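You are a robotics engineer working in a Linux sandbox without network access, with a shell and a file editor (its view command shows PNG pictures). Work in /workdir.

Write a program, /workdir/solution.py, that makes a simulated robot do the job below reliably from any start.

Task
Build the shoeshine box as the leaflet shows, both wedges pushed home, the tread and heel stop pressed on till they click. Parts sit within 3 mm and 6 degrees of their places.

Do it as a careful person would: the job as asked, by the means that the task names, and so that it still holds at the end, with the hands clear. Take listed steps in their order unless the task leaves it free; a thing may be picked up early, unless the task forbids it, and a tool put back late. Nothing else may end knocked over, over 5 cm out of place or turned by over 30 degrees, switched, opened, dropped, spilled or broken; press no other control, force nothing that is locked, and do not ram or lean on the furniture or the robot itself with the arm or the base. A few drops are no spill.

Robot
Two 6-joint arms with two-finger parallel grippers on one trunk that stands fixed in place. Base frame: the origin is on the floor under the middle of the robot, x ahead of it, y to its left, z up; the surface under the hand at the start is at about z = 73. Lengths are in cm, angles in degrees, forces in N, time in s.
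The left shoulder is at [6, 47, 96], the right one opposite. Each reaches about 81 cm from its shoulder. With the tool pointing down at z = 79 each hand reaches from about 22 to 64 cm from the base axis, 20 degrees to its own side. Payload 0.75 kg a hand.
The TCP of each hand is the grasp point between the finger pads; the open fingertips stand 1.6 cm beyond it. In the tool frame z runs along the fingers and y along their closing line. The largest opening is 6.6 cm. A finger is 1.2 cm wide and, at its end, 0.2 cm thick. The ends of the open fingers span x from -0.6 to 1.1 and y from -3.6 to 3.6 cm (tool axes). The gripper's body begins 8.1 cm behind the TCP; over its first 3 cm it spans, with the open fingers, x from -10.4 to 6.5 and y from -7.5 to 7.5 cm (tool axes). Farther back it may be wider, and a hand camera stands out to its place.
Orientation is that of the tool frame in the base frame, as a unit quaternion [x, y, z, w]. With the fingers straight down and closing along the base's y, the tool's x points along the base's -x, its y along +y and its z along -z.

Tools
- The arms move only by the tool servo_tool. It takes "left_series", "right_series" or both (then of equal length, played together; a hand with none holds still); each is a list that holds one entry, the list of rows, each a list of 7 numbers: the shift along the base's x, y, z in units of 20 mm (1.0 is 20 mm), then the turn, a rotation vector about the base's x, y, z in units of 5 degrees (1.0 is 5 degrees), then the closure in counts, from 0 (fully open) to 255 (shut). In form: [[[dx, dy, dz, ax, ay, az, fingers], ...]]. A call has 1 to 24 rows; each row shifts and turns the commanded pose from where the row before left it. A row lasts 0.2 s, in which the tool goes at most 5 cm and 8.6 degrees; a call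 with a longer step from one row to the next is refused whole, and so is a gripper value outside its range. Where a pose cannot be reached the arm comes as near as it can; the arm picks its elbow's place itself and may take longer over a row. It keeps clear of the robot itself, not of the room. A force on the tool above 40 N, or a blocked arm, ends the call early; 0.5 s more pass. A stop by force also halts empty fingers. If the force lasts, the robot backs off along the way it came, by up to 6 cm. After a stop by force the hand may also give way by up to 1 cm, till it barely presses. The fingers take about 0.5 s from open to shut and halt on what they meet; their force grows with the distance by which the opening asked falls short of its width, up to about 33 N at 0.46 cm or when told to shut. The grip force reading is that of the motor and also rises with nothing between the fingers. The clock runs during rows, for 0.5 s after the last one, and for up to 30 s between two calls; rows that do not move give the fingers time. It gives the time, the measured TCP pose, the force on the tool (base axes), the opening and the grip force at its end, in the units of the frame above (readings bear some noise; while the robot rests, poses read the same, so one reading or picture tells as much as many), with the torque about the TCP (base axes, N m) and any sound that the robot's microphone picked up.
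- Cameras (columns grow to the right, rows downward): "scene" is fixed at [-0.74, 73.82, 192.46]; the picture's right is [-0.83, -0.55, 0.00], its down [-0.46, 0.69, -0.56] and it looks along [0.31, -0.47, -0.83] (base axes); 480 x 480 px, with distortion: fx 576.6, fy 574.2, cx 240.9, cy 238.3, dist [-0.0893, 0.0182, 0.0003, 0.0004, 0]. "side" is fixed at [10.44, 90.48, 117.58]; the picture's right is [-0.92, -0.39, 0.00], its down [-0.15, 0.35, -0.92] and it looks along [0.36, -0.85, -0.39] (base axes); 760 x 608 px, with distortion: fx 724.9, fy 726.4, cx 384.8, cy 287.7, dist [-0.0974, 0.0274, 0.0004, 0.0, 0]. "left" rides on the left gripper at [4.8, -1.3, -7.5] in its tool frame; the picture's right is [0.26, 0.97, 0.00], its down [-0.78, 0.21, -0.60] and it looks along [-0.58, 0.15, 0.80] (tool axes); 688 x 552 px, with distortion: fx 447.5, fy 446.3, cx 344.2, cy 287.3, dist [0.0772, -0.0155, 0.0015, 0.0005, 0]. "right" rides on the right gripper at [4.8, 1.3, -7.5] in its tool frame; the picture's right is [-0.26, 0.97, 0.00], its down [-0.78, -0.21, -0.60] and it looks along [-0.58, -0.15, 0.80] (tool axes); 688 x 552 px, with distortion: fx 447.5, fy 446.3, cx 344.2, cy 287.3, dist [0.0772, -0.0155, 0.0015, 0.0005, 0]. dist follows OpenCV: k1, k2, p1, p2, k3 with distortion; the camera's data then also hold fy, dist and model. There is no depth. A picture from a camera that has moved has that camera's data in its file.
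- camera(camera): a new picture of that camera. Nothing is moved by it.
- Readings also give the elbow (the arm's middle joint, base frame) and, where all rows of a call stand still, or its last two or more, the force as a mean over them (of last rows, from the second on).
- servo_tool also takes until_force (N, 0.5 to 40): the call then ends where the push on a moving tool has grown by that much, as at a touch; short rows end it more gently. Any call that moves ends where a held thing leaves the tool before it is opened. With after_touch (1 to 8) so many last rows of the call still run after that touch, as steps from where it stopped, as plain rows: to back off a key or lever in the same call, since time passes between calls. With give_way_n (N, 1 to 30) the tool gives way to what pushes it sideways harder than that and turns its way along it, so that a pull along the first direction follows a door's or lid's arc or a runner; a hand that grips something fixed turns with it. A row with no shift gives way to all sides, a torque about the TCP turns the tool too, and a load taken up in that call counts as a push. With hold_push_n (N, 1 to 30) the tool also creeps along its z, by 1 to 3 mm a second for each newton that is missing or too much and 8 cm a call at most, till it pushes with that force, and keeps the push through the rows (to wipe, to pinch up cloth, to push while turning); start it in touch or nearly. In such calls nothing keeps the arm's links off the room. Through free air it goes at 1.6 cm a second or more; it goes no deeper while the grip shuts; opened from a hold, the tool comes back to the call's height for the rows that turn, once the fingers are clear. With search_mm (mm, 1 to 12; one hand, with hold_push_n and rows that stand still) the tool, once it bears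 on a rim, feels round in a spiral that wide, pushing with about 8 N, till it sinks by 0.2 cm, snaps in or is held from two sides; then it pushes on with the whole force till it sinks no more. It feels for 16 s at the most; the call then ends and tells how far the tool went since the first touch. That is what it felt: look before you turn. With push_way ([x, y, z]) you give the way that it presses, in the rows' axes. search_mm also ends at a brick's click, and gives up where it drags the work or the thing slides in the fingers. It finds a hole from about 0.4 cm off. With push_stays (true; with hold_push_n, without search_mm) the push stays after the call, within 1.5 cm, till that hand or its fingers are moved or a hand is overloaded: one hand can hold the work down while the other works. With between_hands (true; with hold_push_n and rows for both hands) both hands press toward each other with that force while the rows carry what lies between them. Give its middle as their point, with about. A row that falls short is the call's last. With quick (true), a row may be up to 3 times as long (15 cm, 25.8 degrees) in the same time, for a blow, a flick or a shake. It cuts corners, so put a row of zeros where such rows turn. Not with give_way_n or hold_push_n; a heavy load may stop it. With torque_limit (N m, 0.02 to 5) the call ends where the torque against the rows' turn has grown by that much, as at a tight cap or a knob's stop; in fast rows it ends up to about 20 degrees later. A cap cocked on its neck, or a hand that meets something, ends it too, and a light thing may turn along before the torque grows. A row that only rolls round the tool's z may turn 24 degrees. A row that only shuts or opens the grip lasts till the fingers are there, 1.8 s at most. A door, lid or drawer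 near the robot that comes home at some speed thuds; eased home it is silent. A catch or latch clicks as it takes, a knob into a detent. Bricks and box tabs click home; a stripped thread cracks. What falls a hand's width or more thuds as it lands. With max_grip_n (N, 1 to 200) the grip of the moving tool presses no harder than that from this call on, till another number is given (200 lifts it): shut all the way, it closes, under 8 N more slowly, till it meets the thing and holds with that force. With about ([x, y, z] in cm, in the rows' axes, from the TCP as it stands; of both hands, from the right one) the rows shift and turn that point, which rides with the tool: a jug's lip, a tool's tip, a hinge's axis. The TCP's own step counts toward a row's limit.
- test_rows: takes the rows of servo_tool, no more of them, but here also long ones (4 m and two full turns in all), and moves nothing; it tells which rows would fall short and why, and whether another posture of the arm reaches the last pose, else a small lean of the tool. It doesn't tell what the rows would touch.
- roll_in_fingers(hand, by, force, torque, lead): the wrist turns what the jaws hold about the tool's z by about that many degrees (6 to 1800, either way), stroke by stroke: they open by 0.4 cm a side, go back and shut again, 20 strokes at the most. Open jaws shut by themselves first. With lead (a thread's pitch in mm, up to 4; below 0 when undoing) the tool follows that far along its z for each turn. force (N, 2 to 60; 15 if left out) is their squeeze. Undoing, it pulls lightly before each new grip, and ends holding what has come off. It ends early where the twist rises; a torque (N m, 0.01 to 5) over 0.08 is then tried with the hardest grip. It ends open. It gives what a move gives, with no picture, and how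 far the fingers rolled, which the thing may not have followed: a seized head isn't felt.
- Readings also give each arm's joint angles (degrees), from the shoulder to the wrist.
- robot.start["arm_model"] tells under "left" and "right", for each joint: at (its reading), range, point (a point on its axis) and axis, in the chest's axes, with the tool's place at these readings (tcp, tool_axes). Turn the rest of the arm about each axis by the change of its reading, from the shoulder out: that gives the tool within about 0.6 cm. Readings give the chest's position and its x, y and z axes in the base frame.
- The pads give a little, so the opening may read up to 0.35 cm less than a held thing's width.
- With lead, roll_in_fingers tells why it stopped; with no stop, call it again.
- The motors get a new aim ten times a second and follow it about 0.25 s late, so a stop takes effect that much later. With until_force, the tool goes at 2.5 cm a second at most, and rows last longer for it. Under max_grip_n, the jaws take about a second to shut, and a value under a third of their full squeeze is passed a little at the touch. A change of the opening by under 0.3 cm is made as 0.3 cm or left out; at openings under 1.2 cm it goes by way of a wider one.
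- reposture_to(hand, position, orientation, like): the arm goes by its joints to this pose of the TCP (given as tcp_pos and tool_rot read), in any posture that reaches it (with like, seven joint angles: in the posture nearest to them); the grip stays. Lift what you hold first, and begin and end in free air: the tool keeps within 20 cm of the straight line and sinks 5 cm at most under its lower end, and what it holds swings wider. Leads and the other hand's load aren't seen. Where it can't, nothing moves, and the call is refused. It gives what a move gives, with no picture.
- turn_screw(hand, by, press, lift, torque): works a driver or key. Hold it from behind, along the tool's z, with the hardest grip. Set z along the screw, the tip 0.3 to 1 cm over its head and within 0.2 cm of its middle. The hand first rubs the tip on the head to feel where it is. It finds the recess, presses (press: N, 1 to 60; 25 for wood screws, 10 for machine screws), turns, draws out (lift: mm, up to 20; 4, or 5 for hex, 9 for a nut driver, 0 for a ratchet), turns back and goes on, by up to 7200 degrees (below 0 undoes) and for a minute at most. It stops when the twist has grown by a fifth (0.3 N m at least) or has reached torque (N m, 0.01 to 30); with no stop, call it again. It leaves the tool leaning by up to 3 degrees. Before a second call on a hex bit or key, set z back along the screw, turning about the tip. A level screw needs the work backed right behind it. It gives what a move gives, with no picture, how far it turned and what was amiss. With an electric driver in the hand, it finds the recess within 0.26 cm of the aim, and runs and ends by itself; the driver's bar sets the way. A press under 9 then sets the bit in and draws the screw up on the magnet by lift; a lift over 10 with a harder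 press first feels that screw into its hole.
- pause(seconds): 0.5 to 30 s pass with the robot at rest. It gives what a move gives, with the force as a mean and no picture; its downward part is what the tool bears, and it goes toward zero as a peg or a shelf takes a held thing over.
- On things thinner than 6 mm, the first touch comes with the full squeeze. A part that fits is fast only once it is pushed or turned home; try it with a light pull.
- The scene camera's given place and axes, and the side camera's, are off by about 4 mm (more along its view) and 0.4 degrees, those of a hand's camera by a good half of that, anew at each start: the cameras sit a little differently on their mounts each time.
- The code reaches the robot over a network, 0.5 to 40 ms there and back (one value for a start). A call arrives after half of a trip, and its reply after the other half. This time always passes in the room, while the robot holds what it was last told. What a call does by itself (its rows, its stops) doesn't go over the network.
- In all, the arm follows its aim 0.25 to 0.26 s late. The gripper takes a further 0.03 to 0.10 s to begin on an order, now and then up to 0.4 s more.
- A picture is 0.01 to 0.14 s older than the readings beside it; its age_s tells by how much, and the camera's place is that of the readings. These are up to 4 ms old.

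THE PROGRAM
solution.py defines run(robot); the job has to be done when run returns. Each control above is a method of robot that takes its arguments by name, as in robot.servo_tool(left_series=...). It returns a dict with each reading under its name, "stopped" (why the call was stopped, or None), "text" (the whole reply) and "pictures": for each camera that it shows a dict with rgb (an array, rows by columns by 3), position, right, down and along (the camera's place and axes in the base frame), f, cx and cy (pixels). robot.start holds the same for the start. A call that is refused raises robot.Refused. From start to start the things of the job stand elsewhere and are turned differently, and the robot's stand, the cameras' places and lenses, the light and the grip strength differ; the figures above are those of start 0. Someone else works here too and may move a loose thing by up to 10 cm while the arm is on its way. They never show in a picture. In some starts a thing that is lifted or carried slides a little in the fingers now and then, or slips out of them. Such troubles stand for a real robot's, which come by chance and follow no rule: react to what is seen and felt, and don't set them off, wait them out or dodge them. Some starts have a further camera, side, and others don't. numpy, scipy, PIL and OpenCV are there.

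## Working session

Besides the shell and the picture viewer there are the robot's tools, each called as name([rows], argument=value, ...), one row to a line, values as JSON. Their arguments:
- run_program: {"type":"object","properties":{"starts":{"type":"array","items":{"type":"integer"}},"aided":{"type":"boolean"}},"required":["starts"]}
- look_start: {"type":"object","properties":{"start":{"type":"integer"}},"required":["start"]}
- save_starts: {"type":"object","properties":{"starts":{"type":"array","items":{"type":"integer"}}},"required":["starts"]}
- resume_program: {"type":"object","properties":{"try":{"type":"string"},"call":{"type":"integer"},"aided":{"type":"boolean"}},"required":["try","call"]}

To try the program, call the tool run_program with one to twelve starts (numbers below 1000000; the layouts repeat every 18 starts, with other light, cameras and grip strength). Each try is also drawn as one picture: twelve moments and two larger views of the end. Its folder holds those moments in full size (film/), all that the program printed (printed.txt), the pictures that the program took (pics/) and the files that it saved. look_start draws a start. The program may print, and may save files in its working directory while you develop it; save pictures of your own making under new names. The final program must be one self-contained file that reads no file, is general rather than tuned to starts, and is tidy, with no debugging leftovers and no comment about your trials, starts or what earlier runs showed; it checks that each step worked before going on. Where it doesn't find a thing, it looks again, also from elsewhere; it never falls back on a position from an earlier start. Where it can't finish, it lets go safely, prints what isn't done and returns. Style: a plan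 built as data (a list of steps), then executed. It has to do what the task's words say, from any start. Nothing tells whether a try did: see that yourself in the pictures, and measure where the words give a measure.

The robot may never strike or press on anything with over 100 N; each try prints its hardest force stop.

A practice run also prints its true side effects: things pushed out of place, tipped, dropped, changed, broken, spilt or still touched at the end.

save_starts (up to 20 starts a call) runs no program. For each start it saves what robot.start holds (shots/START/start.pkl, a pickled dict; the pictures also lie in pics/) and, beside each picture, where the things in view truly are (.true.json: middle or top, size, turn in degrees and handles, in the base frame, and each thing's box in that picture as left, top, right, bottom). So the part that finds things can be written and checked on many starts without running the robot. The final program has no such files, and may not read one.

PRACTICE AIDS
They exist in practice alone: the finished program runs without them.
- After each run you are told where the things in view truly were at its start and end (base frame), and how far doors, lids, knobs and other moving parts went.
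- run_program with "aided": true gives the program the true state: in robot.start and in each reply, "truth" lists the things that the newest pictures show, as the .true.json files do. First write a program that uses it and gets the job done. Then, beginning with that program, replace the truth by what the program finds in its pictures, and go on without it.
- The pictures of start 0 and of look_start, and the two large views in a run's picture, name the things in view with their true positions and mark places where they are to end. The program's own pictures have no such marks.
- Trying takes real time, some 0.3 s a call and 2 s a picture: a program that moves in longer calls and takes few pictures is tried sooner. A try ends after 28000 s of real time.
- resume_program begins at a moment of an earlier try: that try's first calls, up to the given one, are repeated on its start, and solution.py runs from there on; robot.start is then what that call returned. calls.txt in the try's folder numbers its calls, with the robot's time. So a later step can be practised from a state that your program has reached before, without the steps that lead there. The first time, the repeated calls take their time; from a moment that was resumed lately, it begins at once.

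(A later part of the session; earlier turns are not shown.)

View /tmp/a.png

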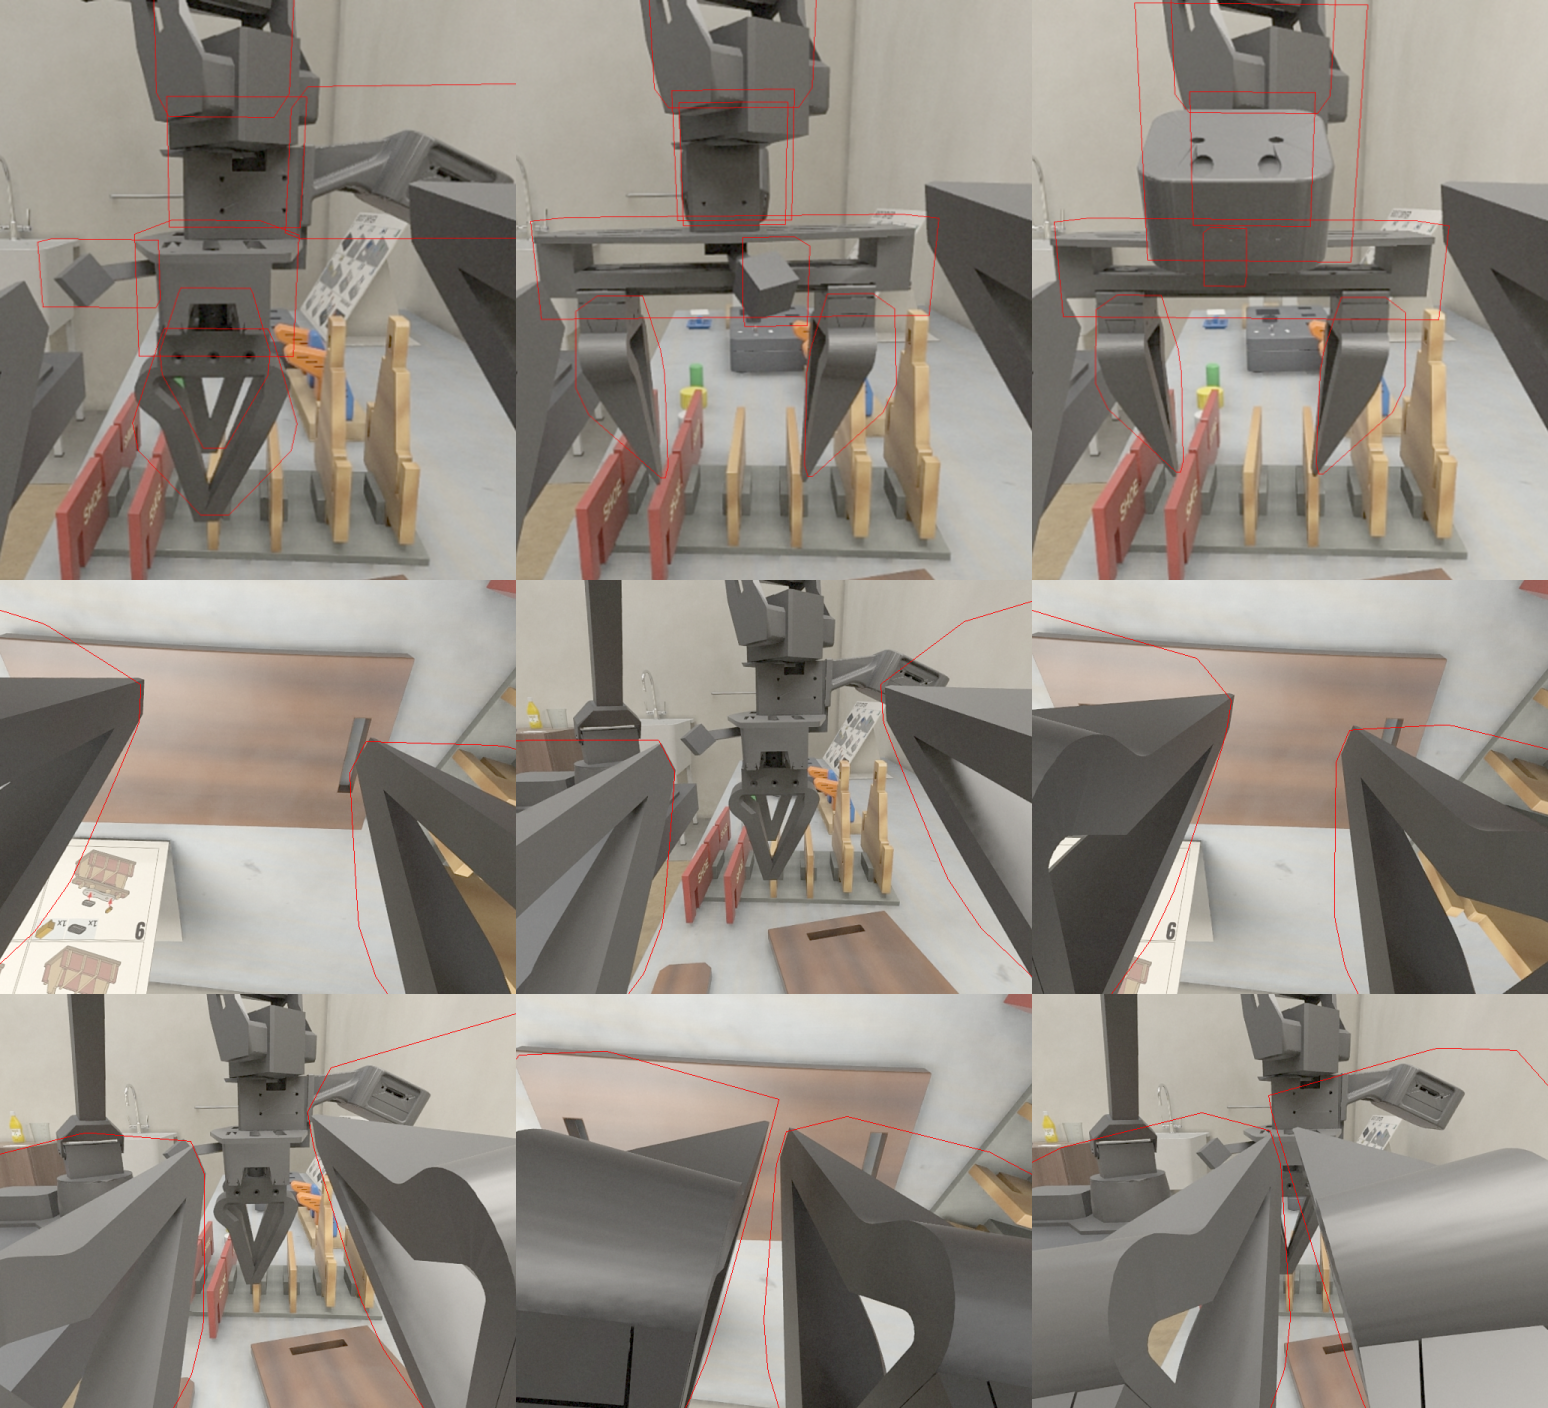

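```bash
mkdir -p /workdir/src; cd /workdir
cat > src/00_geometry.py <<'E'
"""Builds the shoeshine box of the leaflet with two arms and their hand cameras.

Lengths are in cm and angles in degrees, poses are 4 x 4 matrices in the base frame.
"""
import itertools
from dataclasses import dataclass, field

import cv2
import numpy as np
from scipy.optimize import least_squares
from scipy.spatial import ConvexHull
from scipy.spatial.transform import Rotation

# ---------------------------------------------------------------- geometry

X, Y, Z = np.eye(3)
TABLE = 73.0


class Trouble(Exception):
    """A step did not come out as it should."""


def unit(v):
    v = np.asarray(v, float)
    return v / np.maximum(np.linalg.norm(v, axis=-1, keepdims=True), 1e-12)


def turn(axis, angle):
    """Rotation matrices about one axis, for any array of angles."""
    a = np.radians(np.asarray(angle, float))[..., None, None]
    k = np.cross(np.eye(3), axis)
    return np.eye(3) + np.sin(a) * k + (1 - np.cos(a)) * (k @ k)


def spin(vector):
    return turn(unit(vector), np.linalg.norm(vector))


def spin_of(rotation):
    return Rotation.from_matrix(rotation).as_rotvec(degrees=True)


def frame(rotation=np.eye(3), place=(0, 0, 0)):
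    rotation, place = np.asarray(rotation, float), np.asarray(place, float)
    pose = np.zeros(np.broadcast_shapes(rotation.shape[:-2], place.shape[:-1]) + (4, 4))
    pose[..., :3, :3], pose[..., :3, 3], pose[..., 3, 3] = rotation, place, 1
    return pose


def at(x=0.0, y=0.0, z=0.0, yaw=0.0):
    return frame(turn(Z, yaw), np.stack(np.broadcast_arrays(x, y, z), -1))


def inverse(pose):
    back = np.swapaxes(pose[..., :3, :3], -1, -2)
    return frame(back, -(back @ pose[..., :3, 3:])[..., 0])


def carry(pose, points):
    return np.asarray(points, float) @ np.swapaxes(pose[..., :3, :3], -1, -2) + (
        pose[:3, 3] if pose.ndim == 2 else pose[..., None, :3, 3])


def shifted(pose, shift):
    return frame(place=shift) @ pose


def nudged(pose, twist):
    """The pose after a shift (first three) and a turn about its own origin (last three), in base axes."""
    return frame(spin(twist[3:]) @ pose[:3, :3], pose[:3, 3] + twist[:3])


def twist_to(start, end):
    return np.r_[end[:3, 3] - start[:3, 3], spin_of(end[:3, :3] @ start[:3, :3].T)]


def apart(start, end):
    twist = twist_to(start, end)
    return np.linalg.norm(twist[:3]), np.linalg.norm(twist[3:])


def between(start, end, step=1.0, angle=3.0):
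    """Poses along the straight way from start (left out) to end."""
    twist, (far, turned) = twist_to(start, end), apart(start, end)
    count = int(max(far / step, turned / angle)) + 1
    return np.array([nudged(start, twist * k / count) for k in range(1, count + 1)])


def heading(pose):
    return np.degrees(np.arctan2(pose[1, 0], pose[0, 0]))


def wrapped(angle, period=360):
    return (angle + period / 2) % period - period / 2


# ---------------------------------------------------------------- kinematics

SIDES = {"left": -1, "right": 1}
UPPER_ARM, FOREARM, HAND, CRANK = 30.585, 30.0, 19.972, 11.228
JOINT_LOW = np.array([-170, -100, 16, -170, -100, -170])
JOINT_HIGH = np.array([170, 66, 160, 170, 121, 170])
FLANGE = turn(Y, 90)


def shoulder(side):
    return np.array([6.0, -47.0 * SIDES[side], 96.0])


def chain(side, q):
    """Tool pose, and a point on and the direction of each joint's axis."""
    s, q = SIDES[side], np.asarray(q, float)
    waist = turn(Z, s * q[..., 0])
    elbow = shoulder(side) + (waist @ turn(Y, q[..., 1] + CRANK))[..., 2] * UPPER_ARM
    fore = waist @ turn(Y, q[..., 1] + q[..., 2] - 90)
    wrist = elbow + fore[..., 0] * FOREARM
    bent = fore @ turn(X, s * q[..., 3]) @ turn(Y, q[..., 4])
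    tool = frame(bent @ turn(X, s * q[..., 5]) @ FLANGE, wrist + bent[..., 0] * HAND)
    base = np.broadcast_to(shoulder(side), elbow.shape)
    axes = [s * waist[..., 2], waist[..., 1], waist[..., 1], s * fore[..., 0], bent[..., 1], s * bent[..., 0]]
    return tool, np.stack([base, base, elbow, wrist, wrist, wrist], -2), np.stack(axes, -2)


def forward(side, q):
    return chain(side, q)[0]


def solve(side, tool):
    """Joint angles for tool poses, elbow up and wrist bent down; NaN where the arm is too short."""
    s = SIDES[side]
    wrist = tool[..., :3, 3] - HAND * tool[..., :3, 2] - shoulder(side)
    cosine = ((wrist ** 2).sum(-1) - UPPER_ARM ** 2 - FOREARM ** 2) / (2 * UPPER_ARM * FOREARM)
    bend = np.arccos(np.where(np.abs(cosine) <= 1, cosine, np.nan))
    lean = (np.arctan2(np.hypot(wrist[..., 0], wrist[..., 1]), wrist[..., 2])
            - np.arctan2(FOREARM * np.sin(bend), UPPER_ARM + FOREARM * cosine))
    swing = np.arctan2(wrist[..., 1], wrist[..., 0])
    fore = turn(Z, np.degrees(swing)) @ turn(Y, np.degrees(lean + bend) - 90)
    m = np.swapaxes(fore, -1, -2) @ tool[..., :3, :3] @ FLANGE.T
    angles = [s * swing, lean, bend, s * np.arctan2(m[..., 1, 0], -m[..., 2, 0]),
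              np.arccos(np.clip(m[..., 0, 0], -1, 1)), s * np.arctan2(m[..., 0, 1], m[..., 0, 2])]
    return np.degrees(np.stack(angles, -1)) + [0, -CRANK, CRANK, 0, 0, 0]


def joint_twists(side, q, point):
    """How a point that rides with the tool shifts and turns for one degree of each joint (6 x 6)."""
    _, pivots, axes = chain(side, q)
    return np.vstack([np.radians(np.cross(axes, point - pivots)).T, axes.T])


def camera_mount(side):
    s = SIDES[side]
    along = unit([-0.58, -0.155 * s, 0.80])
    right = unit(np.cross([-0.78, -0.21 * s, -0.60], along))
    return frame(np.c_[right, np.cross(along, right), along], [4.8, 1.3 * s, -7.5])
E
cat > /tmp/design.py <<'E'
exec(open('/workdir/src/00_geometry.py').read())
np.set_printoptions(precision=2,suppress=True,linewidth=170)
rng=np.random.default_rng(1); side='right'
N=400000
q=np.round(rng.uniform([-25,-45,50,-70,25,-130],[85,40,140,70,115,130],(N,6))/5)*5
T,P,A=chain(side,q); C=T@camera_mount(side)
G=np.array([(x,y,z) for z,xs,ys in((1.6,(0,),(-3.6,3.6)),(-4,(-2.5,3),(-6,6)),(-7,(-3.5,2.5),(-7.7,7.7)),(-10,(-11.5,7),(-2.4,2.4))) for x in xs for y in ys])
W=carry(T,G); d=C[:,:3,2]; hit=C[:,:3,3]+d*((74-C[:,2,3])/d[:,2])[:,None]; dist=np.linalg.norm(hit-C[:,:3,3],axis=1)
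ok=(W[...,2].min(1)>98)&(W[...,0].max(1)<54)&(W[...,1].max(1)<8)&(W[...,1].min(1)>-66)&(d[:,2]<-.72)&(dist<44)&(hit[:,0]>22)&(hit[:,0]<62)&(hit[:,1]>-52)&(hit[:,1]<4)&(np.hypot(*(T[:,:2,3]-shoulder(side)[:2]).T)>24)&(P[:,3,0]>10)
q,C,T,dist=q[ok],C[ok],T[ok],dist[ok]; print(len(q))
cells=np.array([(x,y,74.) for x in np.arange(20,71,3) for y in np.arange(-58,9,3)])
Q=carry(inverse(C),cells); u=447*Q[...,0]/Q[...,2]+344; v=447*Q[...,1]/Q[...,2]+287
mask=np.ones((552,688),np.uint8)
cv2.fillPoly(mask,[np.array([(0,330),(195,205),(225,250),(170,552),(0,552)]),np.array([(688,130),(480,130),(480,190),(660,552),(688,552)])],0)
vis=(Q[...,2]>0)&(u>10)&(u<678)&(v>10)&(v<542)&(mask[np.clip(v,0,551).astype(int),np.clip(u,0,687).astype(int)]>0)&(np.linalg.norm(Q,axis=-1)<52)
cam=C[:,None,:3,3]; t=(83.3-cam[...,2])/(74-cam[...,2]); vis&=cam[...,0]+t*(cells[:,0]-cam[...,0])>18.5
def Amat(qq,Cc):
    R=Cc[:3,:3]; M=np.zeros((6,6)); M[:3,:3]=R; M[3:,3:]=R
    g=np.zeros((6,3)); g[0,0]=g[1,1]=1; g[:3,2]=np.radians(np.cross(Z,Cc[:3,3]-[45,0,73])); g[5,2]=1
    return np.c_[joint_twists(side,qq,Cc[:3,3]),M,g]
info=[]
for k in range(len(q)):
    J=Amat(q[k],C[k])/np.array([.04]*3+[.06]*3)[:,None]; info.append(J.T@J*vis[k].sum()/120)
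info=np.array(info); prior=np.diag(1/np.array([3]*6+[.2]*3+[.3]*3+[1,1,1])**2)
down=np.diag([-1.,1,-1]); B=[]
for p,yaw,lean in (([45,0,92],90,40),([45,-15,90],90,20),([30,-40,75],0,0),([60,-20,75],30,30),([25,-10,75],90,0),([45,-35,75],-60,40),([45,12,92],90,50),([30,-30,80],0,0)):
    Tt=frame(turn(Z,yaw)@turn(Y,-lean)@down,p); qq=solve(side,Tt)
    if np.isnan(qq).any(): continue
    a=Amat(qq,Tt); a[:,6:12]=0; B.append(a*np.array([10]*3+[3]*3)[:,None])
B=np.vstack(B); BB=B.T@B/len(B)*2
def cost(I,cov): return np.sqrt(np.einsum('...ij,ji->...',np.linalg.inv(I),BB))+4*(0.42**cov).mean(-1)
n=11; sel=list(rng.integers(0,len(q),n))
for it in range(4):
    for i in range(n):
        o=sel[:i]+sel[i+1:]; c=cost(prior+info[o].sum(0)+info,vis[o].sum(0)+vis); sel[i]=int(c.argmin())
    print(c.min(),np.sqrt(np.trace(np.linalg.inv(prior+info[sel].sum(0))@BB)))
print(vis[sel].sum(0).reshape(17,-1)[::-1,::-1])
print(np.sqrt(np.diag(np.linalg.inv(prior+info[sel].sum(0)))))
park=np.array([-5,-25,110,0,90,0]); S=q[sel]
def leg(a,b):
    L=a+(b-a)*np.linspace(0,1,15)[:,None]; w=carry(forward(side,L),G); return np.abs(b-a).max()+100*max(0,97.5-w[...,2].min())+100*max(0,w[...,0].max()-56)+100*max(0,w[...,1].max()-10)
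pts=np.vstack([park,S]); D=np.array([[leg(a,b) for b in pts] for a in pts]); best=None
for r in range(300):
    o=list(rng.permutation(n)+1); L=lambda o:D[[0]+o,o+[0]].sum(); imp=True
    while imp:
        imp=False
        for i in range(n):
            for j in range(i+2,n+1):
                o2=o[:i]+o[i:j][::-1]+o[j:]
                if L(o2)<L(o): o=o2; imp=True
    if best is None or L(o)<best[0]: best=(L(o),o)
print(best,D[[0]+best[1],best[1]+[0]]); print(pts[best[1]].astype(int).tolist()); print(forward(side,park)[:3,3],forward(side,pts[best[1]])[:,:3,3])
E
python3 /tmp/design.py
```

```text
3650
0.6436227512737424 0.5469346575061713
0.6390207704074061 0.5429338035301872
0.6390207704074061 0.5429338035301872
0.6390207704074061 0.5429338035301872
[[2 2 3 3 3 3 2 3 2 3 4 4 3 3 3 3 3 3 3 3 3 3 2]
 [3 3 3 3 3 3 3 4 5 5 5 6 6 4 4 4 4 4 4 5 4 4 3]
 [5 4 4 4 4 3 3 5 5 5 7 7 7 7 4 4 5 5 5 5 5 5 4]
 [5 4 4 4 4 4 5 6 6 8 8 7 7 6 5 5 5 6 5 5 5 4 4]
 [5 4 4 4 4 5 5 6 6 6 8 7 5 5 6 5 5 6 5 5 5 4 4]
 [5 5 4 4 5 5 6 6 5 7 5 5 4 5 6 5 5 6 5 5 5 5 4]
 [5 5 4 4 5 5 6 6 6 6 5 4 4 4 5 6 5 6 5 6 5 5 5]
 [4 4 4 4 4 5 6 6 7 6 5 4 4 5 6 6 6 6 6 6 5 5 4]
 [4 4 4 4 5 5 6 6 7 4 5 4 5 5 7 7 6 6 6 6 5 5 4]
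 [4 4 4 4 5 5 6 6 7 5 5 6 6 5 6 6 5 6 6 5 5 5 4]
 [4 4 4 5 5 5 6 6 6 6 5 6 7 5 6 6 5 5 5 5 5 4 4]
 [4 4 4 5 5 5 6 7 6 6 5 7 7 7 6 6 5 5 5 4 4 5 4]
 [4 4 5 5 5 5 6 7 6 6 5 6 7 8 6 5 5 5 5 5 5 5 4]
 [3 4 5 5 5 6 6 6 5 5 4 6 6 6 4 5 5 5 5 5 5 5 4]
 [3 4 5 5 5 6 5 6 6 6 6 6 5 4 5 4 4 5 5 5 5 4 4]
 [3 5 5 5 5 5 6 5 5 5 5 5 5 4 4 4 4 4 4 5 5 4 4]
 [3 2 3 3 3 3 4 5 4 4 5 4 4 4 4 3 4 4 4 4 3 3 4]]
[0.67 0.04 0.05 0.02 0.03 0.3  0.03 0.01 0.02 0.02 0.18 0.24 0.55 0.45 0.67]
(np.float64(595.0), [np.int64(10), np.int64(6), np.int64(3), np.int64(1), np.int64(7), np.int64(2), np.int64(8), np.int64(4), np.int64(9), np.int64(11), np.int64(5)]) [ 30.  75.  20.  20.  20.  30. 125.  50.  50.  75.  30.  70.]
[[-25, 5, 95, 10, 110, -30], [25, -15, 120, -45, 65, -105], [45, 0, 115, -60, 65, -110], [60, 5, 100, -45, 45, -110], [45, 10, 85, -25, 65, -130], [55, 30, 55, -30, 75, -125], [10, 5, 90, 10, 110, 0], [55, 35, 50, 20, 105, 50], [35, 30, 50, 30, 90, 100], [0, -30, 125, 35, 80, 75], [0, 0, 100, 40, 65, 70]]
[ 30.25 -49.12 108.42] [[ 32.89 -55.95 103.14]
 [ 40.24 -45.16 104.21]
 [ 43.23 -31.94 101.55]
 [ 38.94  -9.92 104.3 ]
 [ 45.31 -18.51 104.82]
 [ 46.39  -6.13 105.42]
 [ 35.   -38.58 104.93]
 [ 28.36  -3.57 101.26]
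 [ 43.45  -8.59 107.18]
 [ 28.09 -35.72 105.99]
 [ 47.4  -35.37 105.67]]
```

```bash
cd /workdir; cat > solution.py <<'E'
import sys; sys.path.insert(0,'/workdir/dev')
from kin import *
SURVEY=[[-25, 5, 95, 10, 110, -30], [25, -15, 120, -45, 65, -105], [45, 0, 115, -60, 65, -110], [60, 5, 100, -45, 45, -110], [45, 10, 85, -25, 65, -130], [55, 30, 55, -30, 75, -125], [10, 5, 90, 10, 110, 0], [55, 35, 50, 20, 105, 50], [35, 30, 50, 30, 90, 100], [0, -30, 125, 35, 80, 75], [0, 0, 100, 40, 65, 70]]
def run(robot):
    sys.stdout=open('out.txt','w',buffering=1)
    robot=Log(robot); m=Simple(robot)
    park={h:fk(h,np.array([-5,-25,110,0,90,0.])) for h in SIGN}
    for h in SIGN:
        m.go(h,frame(m.cmd[h][:3,:3],[*m.cmd[h][:2,3],107])); m.goq(h,park[h]); T=park[h]
        m.r=robot.reposture_to(hand=h,position=[float(v) for v in T[:3,3]],orientation=[float(v) for v in Rot.from_matrix(T[:3,:3]).as_quat()]); m.cmd[h]=T
    for h in SIGN:
        for q in SURVEY:
            m.goq(h,fk(h,np.array(q)-[0,1,.4,0,0,0])); m.r=robot.pause(seconds=0.5); robot.camera(camera=h)
        m.goq(h,park[h])
    robot.camera(camera='scene'); robot.camera(camera='side')
E
```

```text
(no output)
```

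run_program(starts=[0,1,2,3,4,5,6,7,8], aided=true)

```text
start 0: the program ran to its end; ended at 126 s after 78 calls; force stops 0; side effects: none; picture: runs/007_start0/film.png
truly, at the start (base frame, cm): box floor middle [47.6, 10.3, 73.8], turned -81.0 degrees; red side board middle [27.9, 36.3, 77.3], turned -90.0 degrees; red side board middle [33.3, 36.3, 77.3], turned -90.0 degrees; divider middle [38.7, 36.3, 77.3], turned -90.0 degrees; divider middle [44.1, 36.3, 77.3], turned -90.0 degrees; end board middle [49.5, 36.3, 83.2], turned -90.0 degrees; end board middle [54.9, 36.3, 83.2], turned -90.0 degrees; bridge board middle [25.3, 3.6, 73.7], turned -92.0 degrees; red wedge middle [32.8, -8.6, 73.8], turned -67.0 degrees; pillar middle [41.4, -9.1, 75.8], turned 8.0 degrees; red wedge middle [30.7, -36.2, 73.8], turned -79.0 degrees; pillar middle [52.0, -8.1, 75.8], turned 74.0 degrees; footrest middle [24.2, -24.6, 73.6], turned -88.0 degrees; brass heel stop middle [43.9, -15.4, 74.1], turned 90.0 degrees; rubber tread middle [27.9, 8.4, 74.5], turned 157.0 degrees; board stand middle [41.4, 36.3, 74.6], turned -90.0 degrees
truly, at the end (base frame, cm): box floor middle [47.6, 10.3, 73.8], turned -81.0 degrees; red side board middle [27.9, 36.3, 77.3], turned -90.0 degrees; red side board middle [33.3, 36.3, 77.3], turned -90.0 degrees; divider middle [38.7, 36.3, 77.3], turned -90.0 degrees; divider middle [44.1, 36.3, 77.3], turned -90.0 degrees; end board middle [49.5, 36.3, 83.2], turned -90.0 degrees; end board middle [54.9, 36.3, 83.2], turned -90.0 degrees; bridge board middle [25.3, 3.6, 73.7], turned -92.0 degrees; red wedge middle [32.8, -8.6, 73.8], turned -67.0 degrees; pillar middle [41.4, -9.1, 75.8], turned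 8.0 degrees; red wedge middle [30.7, -36.2, 73.8], turned -79.0 degrees; pillar middle [52.0, -8.1, 75.8], turned 74.0 degrees; footrest middle [24.2, -24.6, 73.6], turned -88.0 degrees; brass heel stop middle [43.9, -15.4, 74.1], turned 90.0 degrees; rubber tread middle [27.9, 8.4, 74.5], turned 157.0 degrees; timer knob middle [29.5, 63.0, 73.9], turned -40.0 degrees

start 1: the program ran to its end; ended at 124 s after 78 calls; force stops 0; side effects: none; picture: runs/007_start1/film.png
truly, at the start (base frame, cm): box floor middle [51.1, 4.5, 73.8], turned -100.0 degrees; red side board middle [31.0, 32.7, 77.3], turned -82.0 degrees; red side board middle [36.4, 33.4, 77.3], turned -82.0 degrees; divider middle [41.7, 34.2, 77.3], turned -82.0 degrees; divider middle [47.1, 34.9, 77.3], turned -82.0 degrees; end board middle [52.4, 35.7, 83.2], turned -82.0 degrees; end board middle [57.8, 36.4, 83.2], turned -82.0 degrees; bridge board middle [35.2, 0.0, 73.7], turned -92.0 degrees; red wedge middle [28.0, -8.3, 73.8], turned 57.0 degrees; pillar middle [66.3, -24.8, 75.8], turned -70.0 degrees; red wedge middle [41.6, -16.5, 73.8], turned -74.0 degrees; pillar middle [57.7, -15.9, 75.8], turned 142.0 degrees; footrest middle [30.2, -35.6, 73.6], turned 78.0 degrees; brass heel stop middle [58.6, -29.4, 75.1], turned -109.0 degrees; rubber tread middle [40.3, -27.5, 74.0], turned 42.0 degrees; board stand middle [44.4, 34.6, 74.6], turned -82.0 degrees
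truly, at the end (base frame, cm): box floor middle [51.1, 4.5, 73.8], turned -100.0 degrees; red side board middle [31.0, 32.7, 77.3], turned -82.0 degrees; red side board middle [36.4, 33.4, 77.3], turned -82.0 degrees; divider middle [41.7, 34.2, 77.3], turned -82.0 degrees; divider middle [47.1, 34.9, 77.3], turned -82.0 degrees; end board middle [52.4, 35.7, 83.2], turned -82.0 degrees; end board middle [57.8, 36.4, 83.2], turned -82.0 degrees; bridge board middle [35.2, 0.0, 73.7], turned -92.0 degrees; red wedge middle [28.0, -8.3, 73.8], turned 57.0 degrees; pillar middle [66.3, -24.8, 75.8], turned -70.0 degrees; red wedge middle [41.6, -16.5, 73.8], turned -74.0 degrees; pillar middle [57.7, -15.9, 75.8], turned 142.0 degrees; footrest middle [30.2, -35.6, 73.6], turned 78.0 degrees; brass heel stop middle [58.6, -29.4, 75.1], turned -109.0 degrees; rubber tread middle [40.3, -27.5, 74.0], turned 42.0 degrees; timer knob middle [34.5, 58.0, 73.9], turned -40.0 degrees

start 2: the program ran to its end; ended at 122 s after 78 calls; force stops 0; side effects: none; picture: runs/007_start2/film.png
truly, at the start (base frame, cm): box floor middle [51.0, 2.7, 73.8], turned -5.0 degrees; red side board middle [30.3, 28.4, 77.3], turned -90.0 degrees; red side board middle [35.7, 28.4, 77.3], turned -90.0 degrees; divider middle [41.1, 28.4, 77.3], turned -90.0 degrees; divider middle [46.5, 28.3, 77.3], turned -90.0 degrees; end board middle [51.9, 28.3, 83.2], turned -90.0 degrees; end board middle [57.3, 28.3, 83.2], turned -90.0 degrees; bridge board middle [29.7, -4.8, 73.7], turned -98.0 degrees; red wedge middle [44.1, -12.3, 73.8], turned -101.0 degrees; pillar middle [33.5, -39.7, 75.8], turned -6.0 degrees; red wedge middle [44.2, -26.9, 73.8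], turned 144.0 degrees; pillar middle [53.2, -26.1, 75.8], turned 100.0 degrees; footrest middle [27.0, -41.8, 73.6], turned -90.0 degrees; brass heel stop middle [27.8, -20.4, 75.1], turned -96.0 degrees; rubber tread middle [22.8, -38.6, 73.9], turned -112.0 degrees; fittings board middle [46.5, -41.0, 74.2], turned -90.0 degrees
truly, at the end (base frame, cm): box floor middle [51.0, 2.7, 73.8], turned -5.0 degrees; red side board middle [30.3, 28.4, 77.3], turned -90.0 degrees; red side board middle [35.7, 28.4, 77.3], turned -90.0 degrees; divider middle [41.1, 28.4, 77.3], turned -90.0 degrees; divider middle [46.5, 28.3, 77.3], turned -90.0 degrees; end board middle [51.9, 28.3, 83.2], turned -90.0 degrees; end board middle [57.3, 28.3, 83.2], turned -90.0 degrees; bridge board middle [29.7, -4.8, 73.7], turned -98.0 degrees; red wedge middle [44.1, -12.3, 73.8], turned -101.0 degrees; pillar middle [33.5, -39.7, 75.8], turned -6.0 degrees; red wedge middle [44.2, -26.9, 73.8], turned 144.0 degrees; pillar middle [53.2, -26.1, 75.8], turned 100.0 degrees; footrest middle [27.0, -41.8, 73.6], turned -90.0 degrees; brass heel stop middle [27.8, -20.4, 75.1], turned -96.0 degrees; rubber tread middle [22.8, -38.6, 73.9], turned -112.0 degrees; timer knob middle [29.5, 48.0, 73.9], turned -40.0 degrees

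start 3: the program ran to its end; ended at 127 s after 78 calls; force stops 0; side effects: none; picture: runs/007_start3/film.png
truly, at the start (base frame, cm): box floor middle [56.7, -2.0, 73.8], turned -91.0 degrees; red side board middle [42.9, 28.6, 77.3], turned -100.0 degrees; red side board middle [48.2, 27.7, 77.3], turned -100.0 degrees; divider middle [53.6, 26.7, 77.3], turned -100.0 degrees; divider middle [58.9, 25.8, 77.3], turned -100.0 degrees; end board middle [64.2, 24.8, 83.2], turned -100.0 degrees; end board middle [69.5, 23.9, 83.2], turned -100.0 degrees; bridge board middle [34.8, -6.7, 73.7], turned -91.0 degrees; red wedge middle [51.2, -23.2, 73.8], turned 119.0 degrees; pillar middle [44.3, -29.1, 75.8], turned 22.0 degrees; red wedge middle [43.9, -36.9, 73.8], turned -42.0 degrees; pillar middle [33.4, -32.4, 75.8], turned -18.0 degrees; footrest middle [36.0, -52.3, 73.6], turned -89.0 degrees; brass heel stop middle [39.3, -35.9, 73.7], turned 2.0 degrees; rubber tread middle [53.4, -14.9, 75.5], turned -7.0 degrees
truly, at the end (base frame, cm): box floor middle [56.7, -2.0, 73.8], turned -91.0 degrees; red side board middle [42.9, 28.6, 77.3], turned -100.0 degrees; red side board middle [48.2, 27.7, 77.3], turned -100.0 degrees; divider middle [53.6, 26.7, 77.3], turned -100.0 degrees; divider middle [58.9, 25.8, 77.3], turned -100.0 degrees; end board middle [64.2, 24.8, 83.2], turned -100.0 degrees; end board middle [69.5, 23.9, 83.2], turned -100.0 degrees; bridge board middle [34.8, -6.7, 73.7], turned -91.0 degrees; red wedge middle [51.2, -23.2, 73.8], turned 119.0 degrees; pillar middle [44.3, -29.1, 75.8], turned 22.0 degrees; red wedge middle [43.9, -36.9, 73.8], turned -42.0 degrees; pillar middle [33.4, -32.4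, 75.8], turned -18.0 degrees; footrest middle [36.0, -52.3, 73.6], turned -89.0 degrees; brass heel stop middle [39.3, -35.9, 73.7], turned 2.0 degrees; rubber tread middle [53.4, -14.9, 75.5], turned -7.0 degrees; timer knob middle [39.5, 48.0, 73.9], turned -40.0 degrees

start 4: the program ran to its end; ended at 122 s after 78 calls; force stops 0; side effects: none; picture: runs/007_start4/film.png
truly, at the start (base frame, cm): box floor middle [49.9, 4.1, 73.8], turned -84.0 degrees; red side board middle [25.6, 39.5, 77.3], turned -86.0 degrees; red side board middle [31.0, 39.9, 77.3], turned -86.0 degrees; divider middle [36.4, 40.2, 77.3], turned -86.0 degrees; divider middle [41.8, 40.5, 77.3], turned -86.0 degrees; end board middle [47.2, 40.9, 83.2], turned -86.0 degrees; end board middle [52.6, 41.2, 83.2], turned -86.0 degrees; bridge board middle [26.4, 4.1, 73.7], turned -89.0 degrees; red wedge middle [35.1, 8.6, 73.8], turned 42.0 degrees; pillar middle [56.6, -14.6, 75.8], turned -64.0 degrees; red wedge middle [44.9, -41.2, 73.8], turned 54.0 degrees; pillar middle [33.2, -38.6, 75.8], turned -66.0 degrees; footrest middle [24.7, -26.3, 73.6], turned -93.0 degrees; brass heel stop middle [44.4, -15.7, 75.1], turned 73.0 degrees; rubber tread middle [44.7, -1.0, 75.5], turned -154.0 degrees; fittings board middle [42.0, -23.9, 74.2], turned -84.0 degrees
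truly, at the end (base frame, cm): box floor middle [49.9, 4.1, 73.8], turned -84.0 degrees; red side board middle [25.6, 39.5, 77.3], turned -86.0 degrees; red side board middle [31.0, 39.9, 77.3], turned -86.0 degrees; divider middle [36.4, 40.2, 77.3], turned -86.0 degrees; divider middle [41.8, 40.5, 77.3], turned -86.0 degrees; end board middle [47.2, 40.9, 83.2], turned -86.0 degrees; end board middle [52.6, 41.2, 83.2], turned -86.0 degrees; bridge board middle [26.4, 4.1, 73.7], turned -89.0 degrees; red wedge middle [35.1, 8.6, 73.8], turned 42.0 degrees; pillar middle [56.6, -14.6, 75.8], turned -64.0 degrees; red wedge middle [44.9, -41.2, 73.8], turned 54.0 degrees; pillar middle [33.2, -38.6, 75.8], turned -66.0 degrees; footrest middle [24.7, -26.3, 73.6], turned -93.0 degrees; brass heel stop middle [44.4, -15.7, 75.1], turned 73.0 degrees; rubber tread middle [44.7, -1.0, 75.5], turned -154.0 degrees; board stand middle [39.1, 40.4, 74.6], turned -86.0 degrees

start 5: the program ran to its end; ended at 124 s after 78 calls; force stops 0; side effects: none; picture: runs/007_start5/film.png
truly, at the start (base frame, cm): box floor middle [49.7, 2.8, 73.8], turned -110.0 degrees; red side board middle [42.1, 39.2, 77.3], turned -108.0 degrees; red side board middle [47.3, 37.5, 77.3], turned -108.0 degrees; divider middle [52.4, 35.9, 77.3], turned -108.0 degrees; divider middle [57.5, 34.2, 77.3], turned -108.0 degrees; end board middle [62.7, 32.6, 83.2], turned -108.0 degrees; end board middle [67.8, 30.9, 83.2], turned -108.0 degrees; bridge board middle [31.5, 0.5, 73.7], turned -93.0 degrees; red wedge middle [38.9, -30.3, 73.8], turned 114.0 degrees; pillar middle [63.5, -35.6, 75.8], turned -98.0 degrees; red wedge middle [38.4, -39.7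, 73.8], turned -61.0 degrees; pillar middle [63.6, -26.8, 75.8], turned 156.0 degrees; footrest middle [30.9, -30.8, 73.6], turned -85.0 degrees; brass heel stop middle [34.4, -21.2, 74.1], turned 65.0 degrees; rubber tread middle [58.3, -6.7, 73.8], turned -68.0 degrees; board stand middle [55.0, 35.1, 74.6], turned -108.0 degrees
truly, at the end (base frame, cm): box floor middle [49.7, 2.8, 73.8], turned -110.0 degrees; red side board middle [42.1, 39.2, 77.3], turned -108.0 degrees; red side board middle [47.3, 37.5, 77.3], turned -108.0 degrees; divider middle [52.4, 35.9, 77.3], turned -108.0 degrees; divider middle [57.5, 34.2, 77.3], turned -108.0 degrees; end board middle [62.7, 32.6, 83.2], turned -108.0 degrees; end board middle [67.8, 30.9, 83.2], turned -108.0 degrees; bridge board middle [31.5, 0.5, 73.7], turned -93.0 degrees; red wedge middle [38.9, -30.3, 73.8], turned 114.0 degrees; pillar middle [63.5, -35.6, 75.8], turned -98.0 degrees; red wedge middle [38.4, -39.7, 73.8], turned -61.0 degrees; pillar middle [63.6, -26.8, 75.8], turned 156.0 degrees; footrest middle [30.9, -30.8, 73.6], turned -85.0 degrees; brass heel stop middle [34.4, -21.2, 74.1], turned 65.0 degrees; rubber tread middle [58.3, -6.7, 73.8], turned -68.0 degrees; timer knob middle [34.5, 58.0, 73.9], turned -40.0 degrees

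start 6: the program ran to its end; ended at 125 s after 78 calls; force stops 0; side effects: none; picture: runs/007_start6/film.png
truly, at the start (base frame, cm): box floor middle [50.2, 0.6, 73.8], turned 96.0 degrees; red side board middle [34.4, 33.3, 77.3], turned -97.0 degrees; red side board middle [39.7, 32.7, 77.3], turned -97.0 degrees; divider middle [45.1, 32.1, 77.3], turned -97.0 degrees; divider middle [50.5, 31.5, 77.3], turned -97.0 degrees; end board middle [55.8, 30.9, 83.2], turned -97.0 degrees; end board middle [61.2, 30.3, 83.2], turned -97.0 degrees; bridge board middle [29.1, 1.0, 73.7], turned -79.0 degrees; red wedge middle [21.3, -35.8, 73.8], turned 93.0 degrees; pillar middle [32.4, -20.7, 75.8], turned -110.0 degrees; red wedge middle [37.9, -17.7, 73.8], turned -96.0 degrees; pillar middle [56.0, -30.7, 75.8], turned -164.0 degrees; footrest middle [27.1, -36.5, 73.6], turned -88.0 degrees; brass heel stop middle [46.7, -50.0, 73.7], turned -59.0 degrees; rubber tread middle [51.3, -18.6, 73.8], turned -93.0 degrees; board stand middle [47.8, 31.8, 74.6], turned -97.0 degrees
truly, at the end (base frame, cm): box floor middle [50.2, 0.6, 73.8], turned 96.0 degrees; red side board middle [34.4, 33.3, 77.3], turned -97.0 degrees; red side board middle [39.7, 32.7, 77.3], turned -97.0 degrees; divider middle [45.1, 32.1, 77.3], turned -97.0 degrees; divider middle [50.5, 31.5, 77.3], turned -97.0 degrees; end board middle [55.8, 30.9, 83.2], turned -97.0 degrees; end board middle [61.2, 30.3, 83.2], turned -97.0 degrees; bridge board middle [29.1, 1.0, 73.7], turned -79.0 degrees; red wedge middle [21.3, -35.8, 73.8], turned 93.0 degrees; pillar middle [32.4, -20.7, 75.8], turned -110.0 degrees; red wedge middle [37.9, -17.7, 73.8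], turned -96.0 degrees; pillar middle [56.0, -30.7, 75.8], turned -164.0 degrees; footrest middle [27.1, -36.5, 73.6], turned -88.0 degrees; brass heel stop middle [46.7, -50.0, 73.7], turned -59.0 degrees; rubber tread middle [51.3, -18.6, 73.8], turned -93.0 degrees; timer knob middle [29.5, 53.0, 73.9], turned -40.0 degrees

start 7: the program ran to its end; ended at 124 s after 78 calls; force stops 0; side effects: none; picture: runs/007_start7/film.png
truly, at the start (base frame, cm): box floor middle [46.3, -1.5, 73.8], turned -101.0 degrees; red side board middle [27.4, 33.6, 77.3], turned -107.0 degrees; red side board middle [32.5, 32.0, 77.3], turned -107.0 degrees; divider middle [37.7, 30.4, 77.3], turned -107.0 degrees; divider middle [42.9, 28.8, 77.3], turned -107.0 degrees; end board middle [48.0, 27.3, 83.2], turned -107.0 degrees; end board middle [53.2, 25.7, 83.2], turned -107.0 degrees; bridge board middle [27.7, -4.0, 73.7], turned -87.0 degrees; red wedge middle [31.8, -46.7, 73.8], turned 135.0 degrees; pillar middle [31.2, -25.0, 75.8], turned 79.0 degrees; red wedge middle [29.8, -37.5, 73.8], turned -108.0 degrees; pillar middle [54.8, -22.3, 75.8], turned -68.0 degrees; footrest middle [23.7, -34.9, 73.6], turned 89.0 degrees; brass heel stop middle [43.5, -13.0, 75.4], turned -151.0 degrees; rubber tread middle [37.3, 1.4, 74.6], turned 36.0 degrees; board stand middle [40.3, 29.6, 74.6], turned -107.0 degrees
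truly, at the end (base frame, cm): box floor middle [46.3, -1.5, 73.8], turned -101.0 degrees; red side board middle [27.4, 33.6, 77.3], turned -107.0 degrees; red side board middle [32.5, 32.0, 77.3], turned -107.0 degrees; divider middle [37.7, 30.4, 77.3], turned -107.0 degrees; divider middle [42.9, 28.8, 77.3], turned -107.0 degrees; end board middle [48.0, 27.3, 83.2], turned -107.0 degrees; end board middle [53.2, 25.7, 83.2], turned -107.0 degrees; bridge board middle [27.7, -4.0, 73.7], turned -87.0 degrees; red wedge middle [31.8, -46.7, 73.8], turned 135.0 degrees; pillar middle [31.2, -25.0, 75.8], turned 79.0 degrees; red wedge middle [29.8, -37.5, 73.8], turned -108.0 degrees; pillar middle [54.8, -22.3, 75.8], turned -68.0 degrees; footrest middle [23.7, -34.9, 73.6], turned 89.0 degrees; brass heel stop middle [43.5, -13.0, 75.4], turned -151.0 degrees; rubber tread middle [37.3, 1.4, 74.6], turned 36.0 degrees; timer knob middle [29.5, 53.0, 73.9], turned -40.0 degrees

start 8: the program ran to its end; ended at 123 s after 78 calls; force stops 0; side effects: none; picture: runs/007_start8/film.png
truly, at the start (base frame, cm): box floor middle [58.4, 6.8, 73.8], turned 169.0 degrees; red side board middle [33.6, 27.2, 77.3], turned -90.0 degrees; red side board middle [39.0, 27.2, 77.3], turned -90.0 degrees; divider middle [44.4, 27.2, 77.3], turned -90.0 degrees; divider middle [49.8, 27.2, 77.3], turned -90.0 degrees; end board middle [55.2, 27.2, 83.2], turned -90.0 degrees; end board middle [60.6, 27.2, 83.2], turned -90.0 degrees; bridge board middle [35.1, -9.1, 73.7], turned -82.0 degrees; red wedge middle [50.6, -21.2, 73.8], turned 55.0 degrees; pillar middle [50.9, -27.4, 75.8], turned -95.0 degrees; red wedge middle [44.9, -27.7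, 73.8], turned -18.0 degrees; pillar middle [57.4, -44.6, 76.1], turned -93.0 degrees; footrest middle [32.9, -40.8, 73.6], turned -67.0 degrees; brass heel stop middle [43.8, -47.6, 75.1], turned -159.0 degrees; rubber tread middle [30.7, -39.9, 75.0], turned -70.0 degrees; board stand middle [47.1, 27.2, 74.6], turned -90.0 degrees
truly, at the end (base frame, cm): box floor middle [58.4, 6.8, 73.8], turned 169.0 degrees; red side board middle [33.6, 27.2, 77.3], turned -90.0 degrees; red side board middle [39.0, 27.2, 77.3], turned -90.0 degrees; divider middle [44.4, 27.2, 77.3], turned -90.0 degrees; divider middle [49.8, 27.2, 77.3], turned -90.0 degrees; end board middle [55.2, 27.2, 83.2], turned -90.0 degrees; end board middle [60.6, 27.2, 83.2], turned -90.0 degrees; bridge board middle [35.1, -9.1, 73.7], turned -82.0 degrees; red wedge middle [50.6, -21.2, 73.8], turned 55.0 degrees; pillar middle [50.9, -27.4, 75.8], turned -95.0 degrees; red wedge middle [44.9, -27.7, 73.8], turned -18.0 degrees; pillar middle [57.4, -44.6, 76.1], turned -93.0 degrees; footrest middle [32.9, -40.8, 73.6], turned -67.0 degrees; brass heel stop middle [43.8, -47.6, 75.1], turned -159.0 degrees; rubber tread middle [30.7, -39.9, 75.0], turned -70.0 degrees; timer knob middle [34.5, 48.0, 73.9], turned -40.0 degrees
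```

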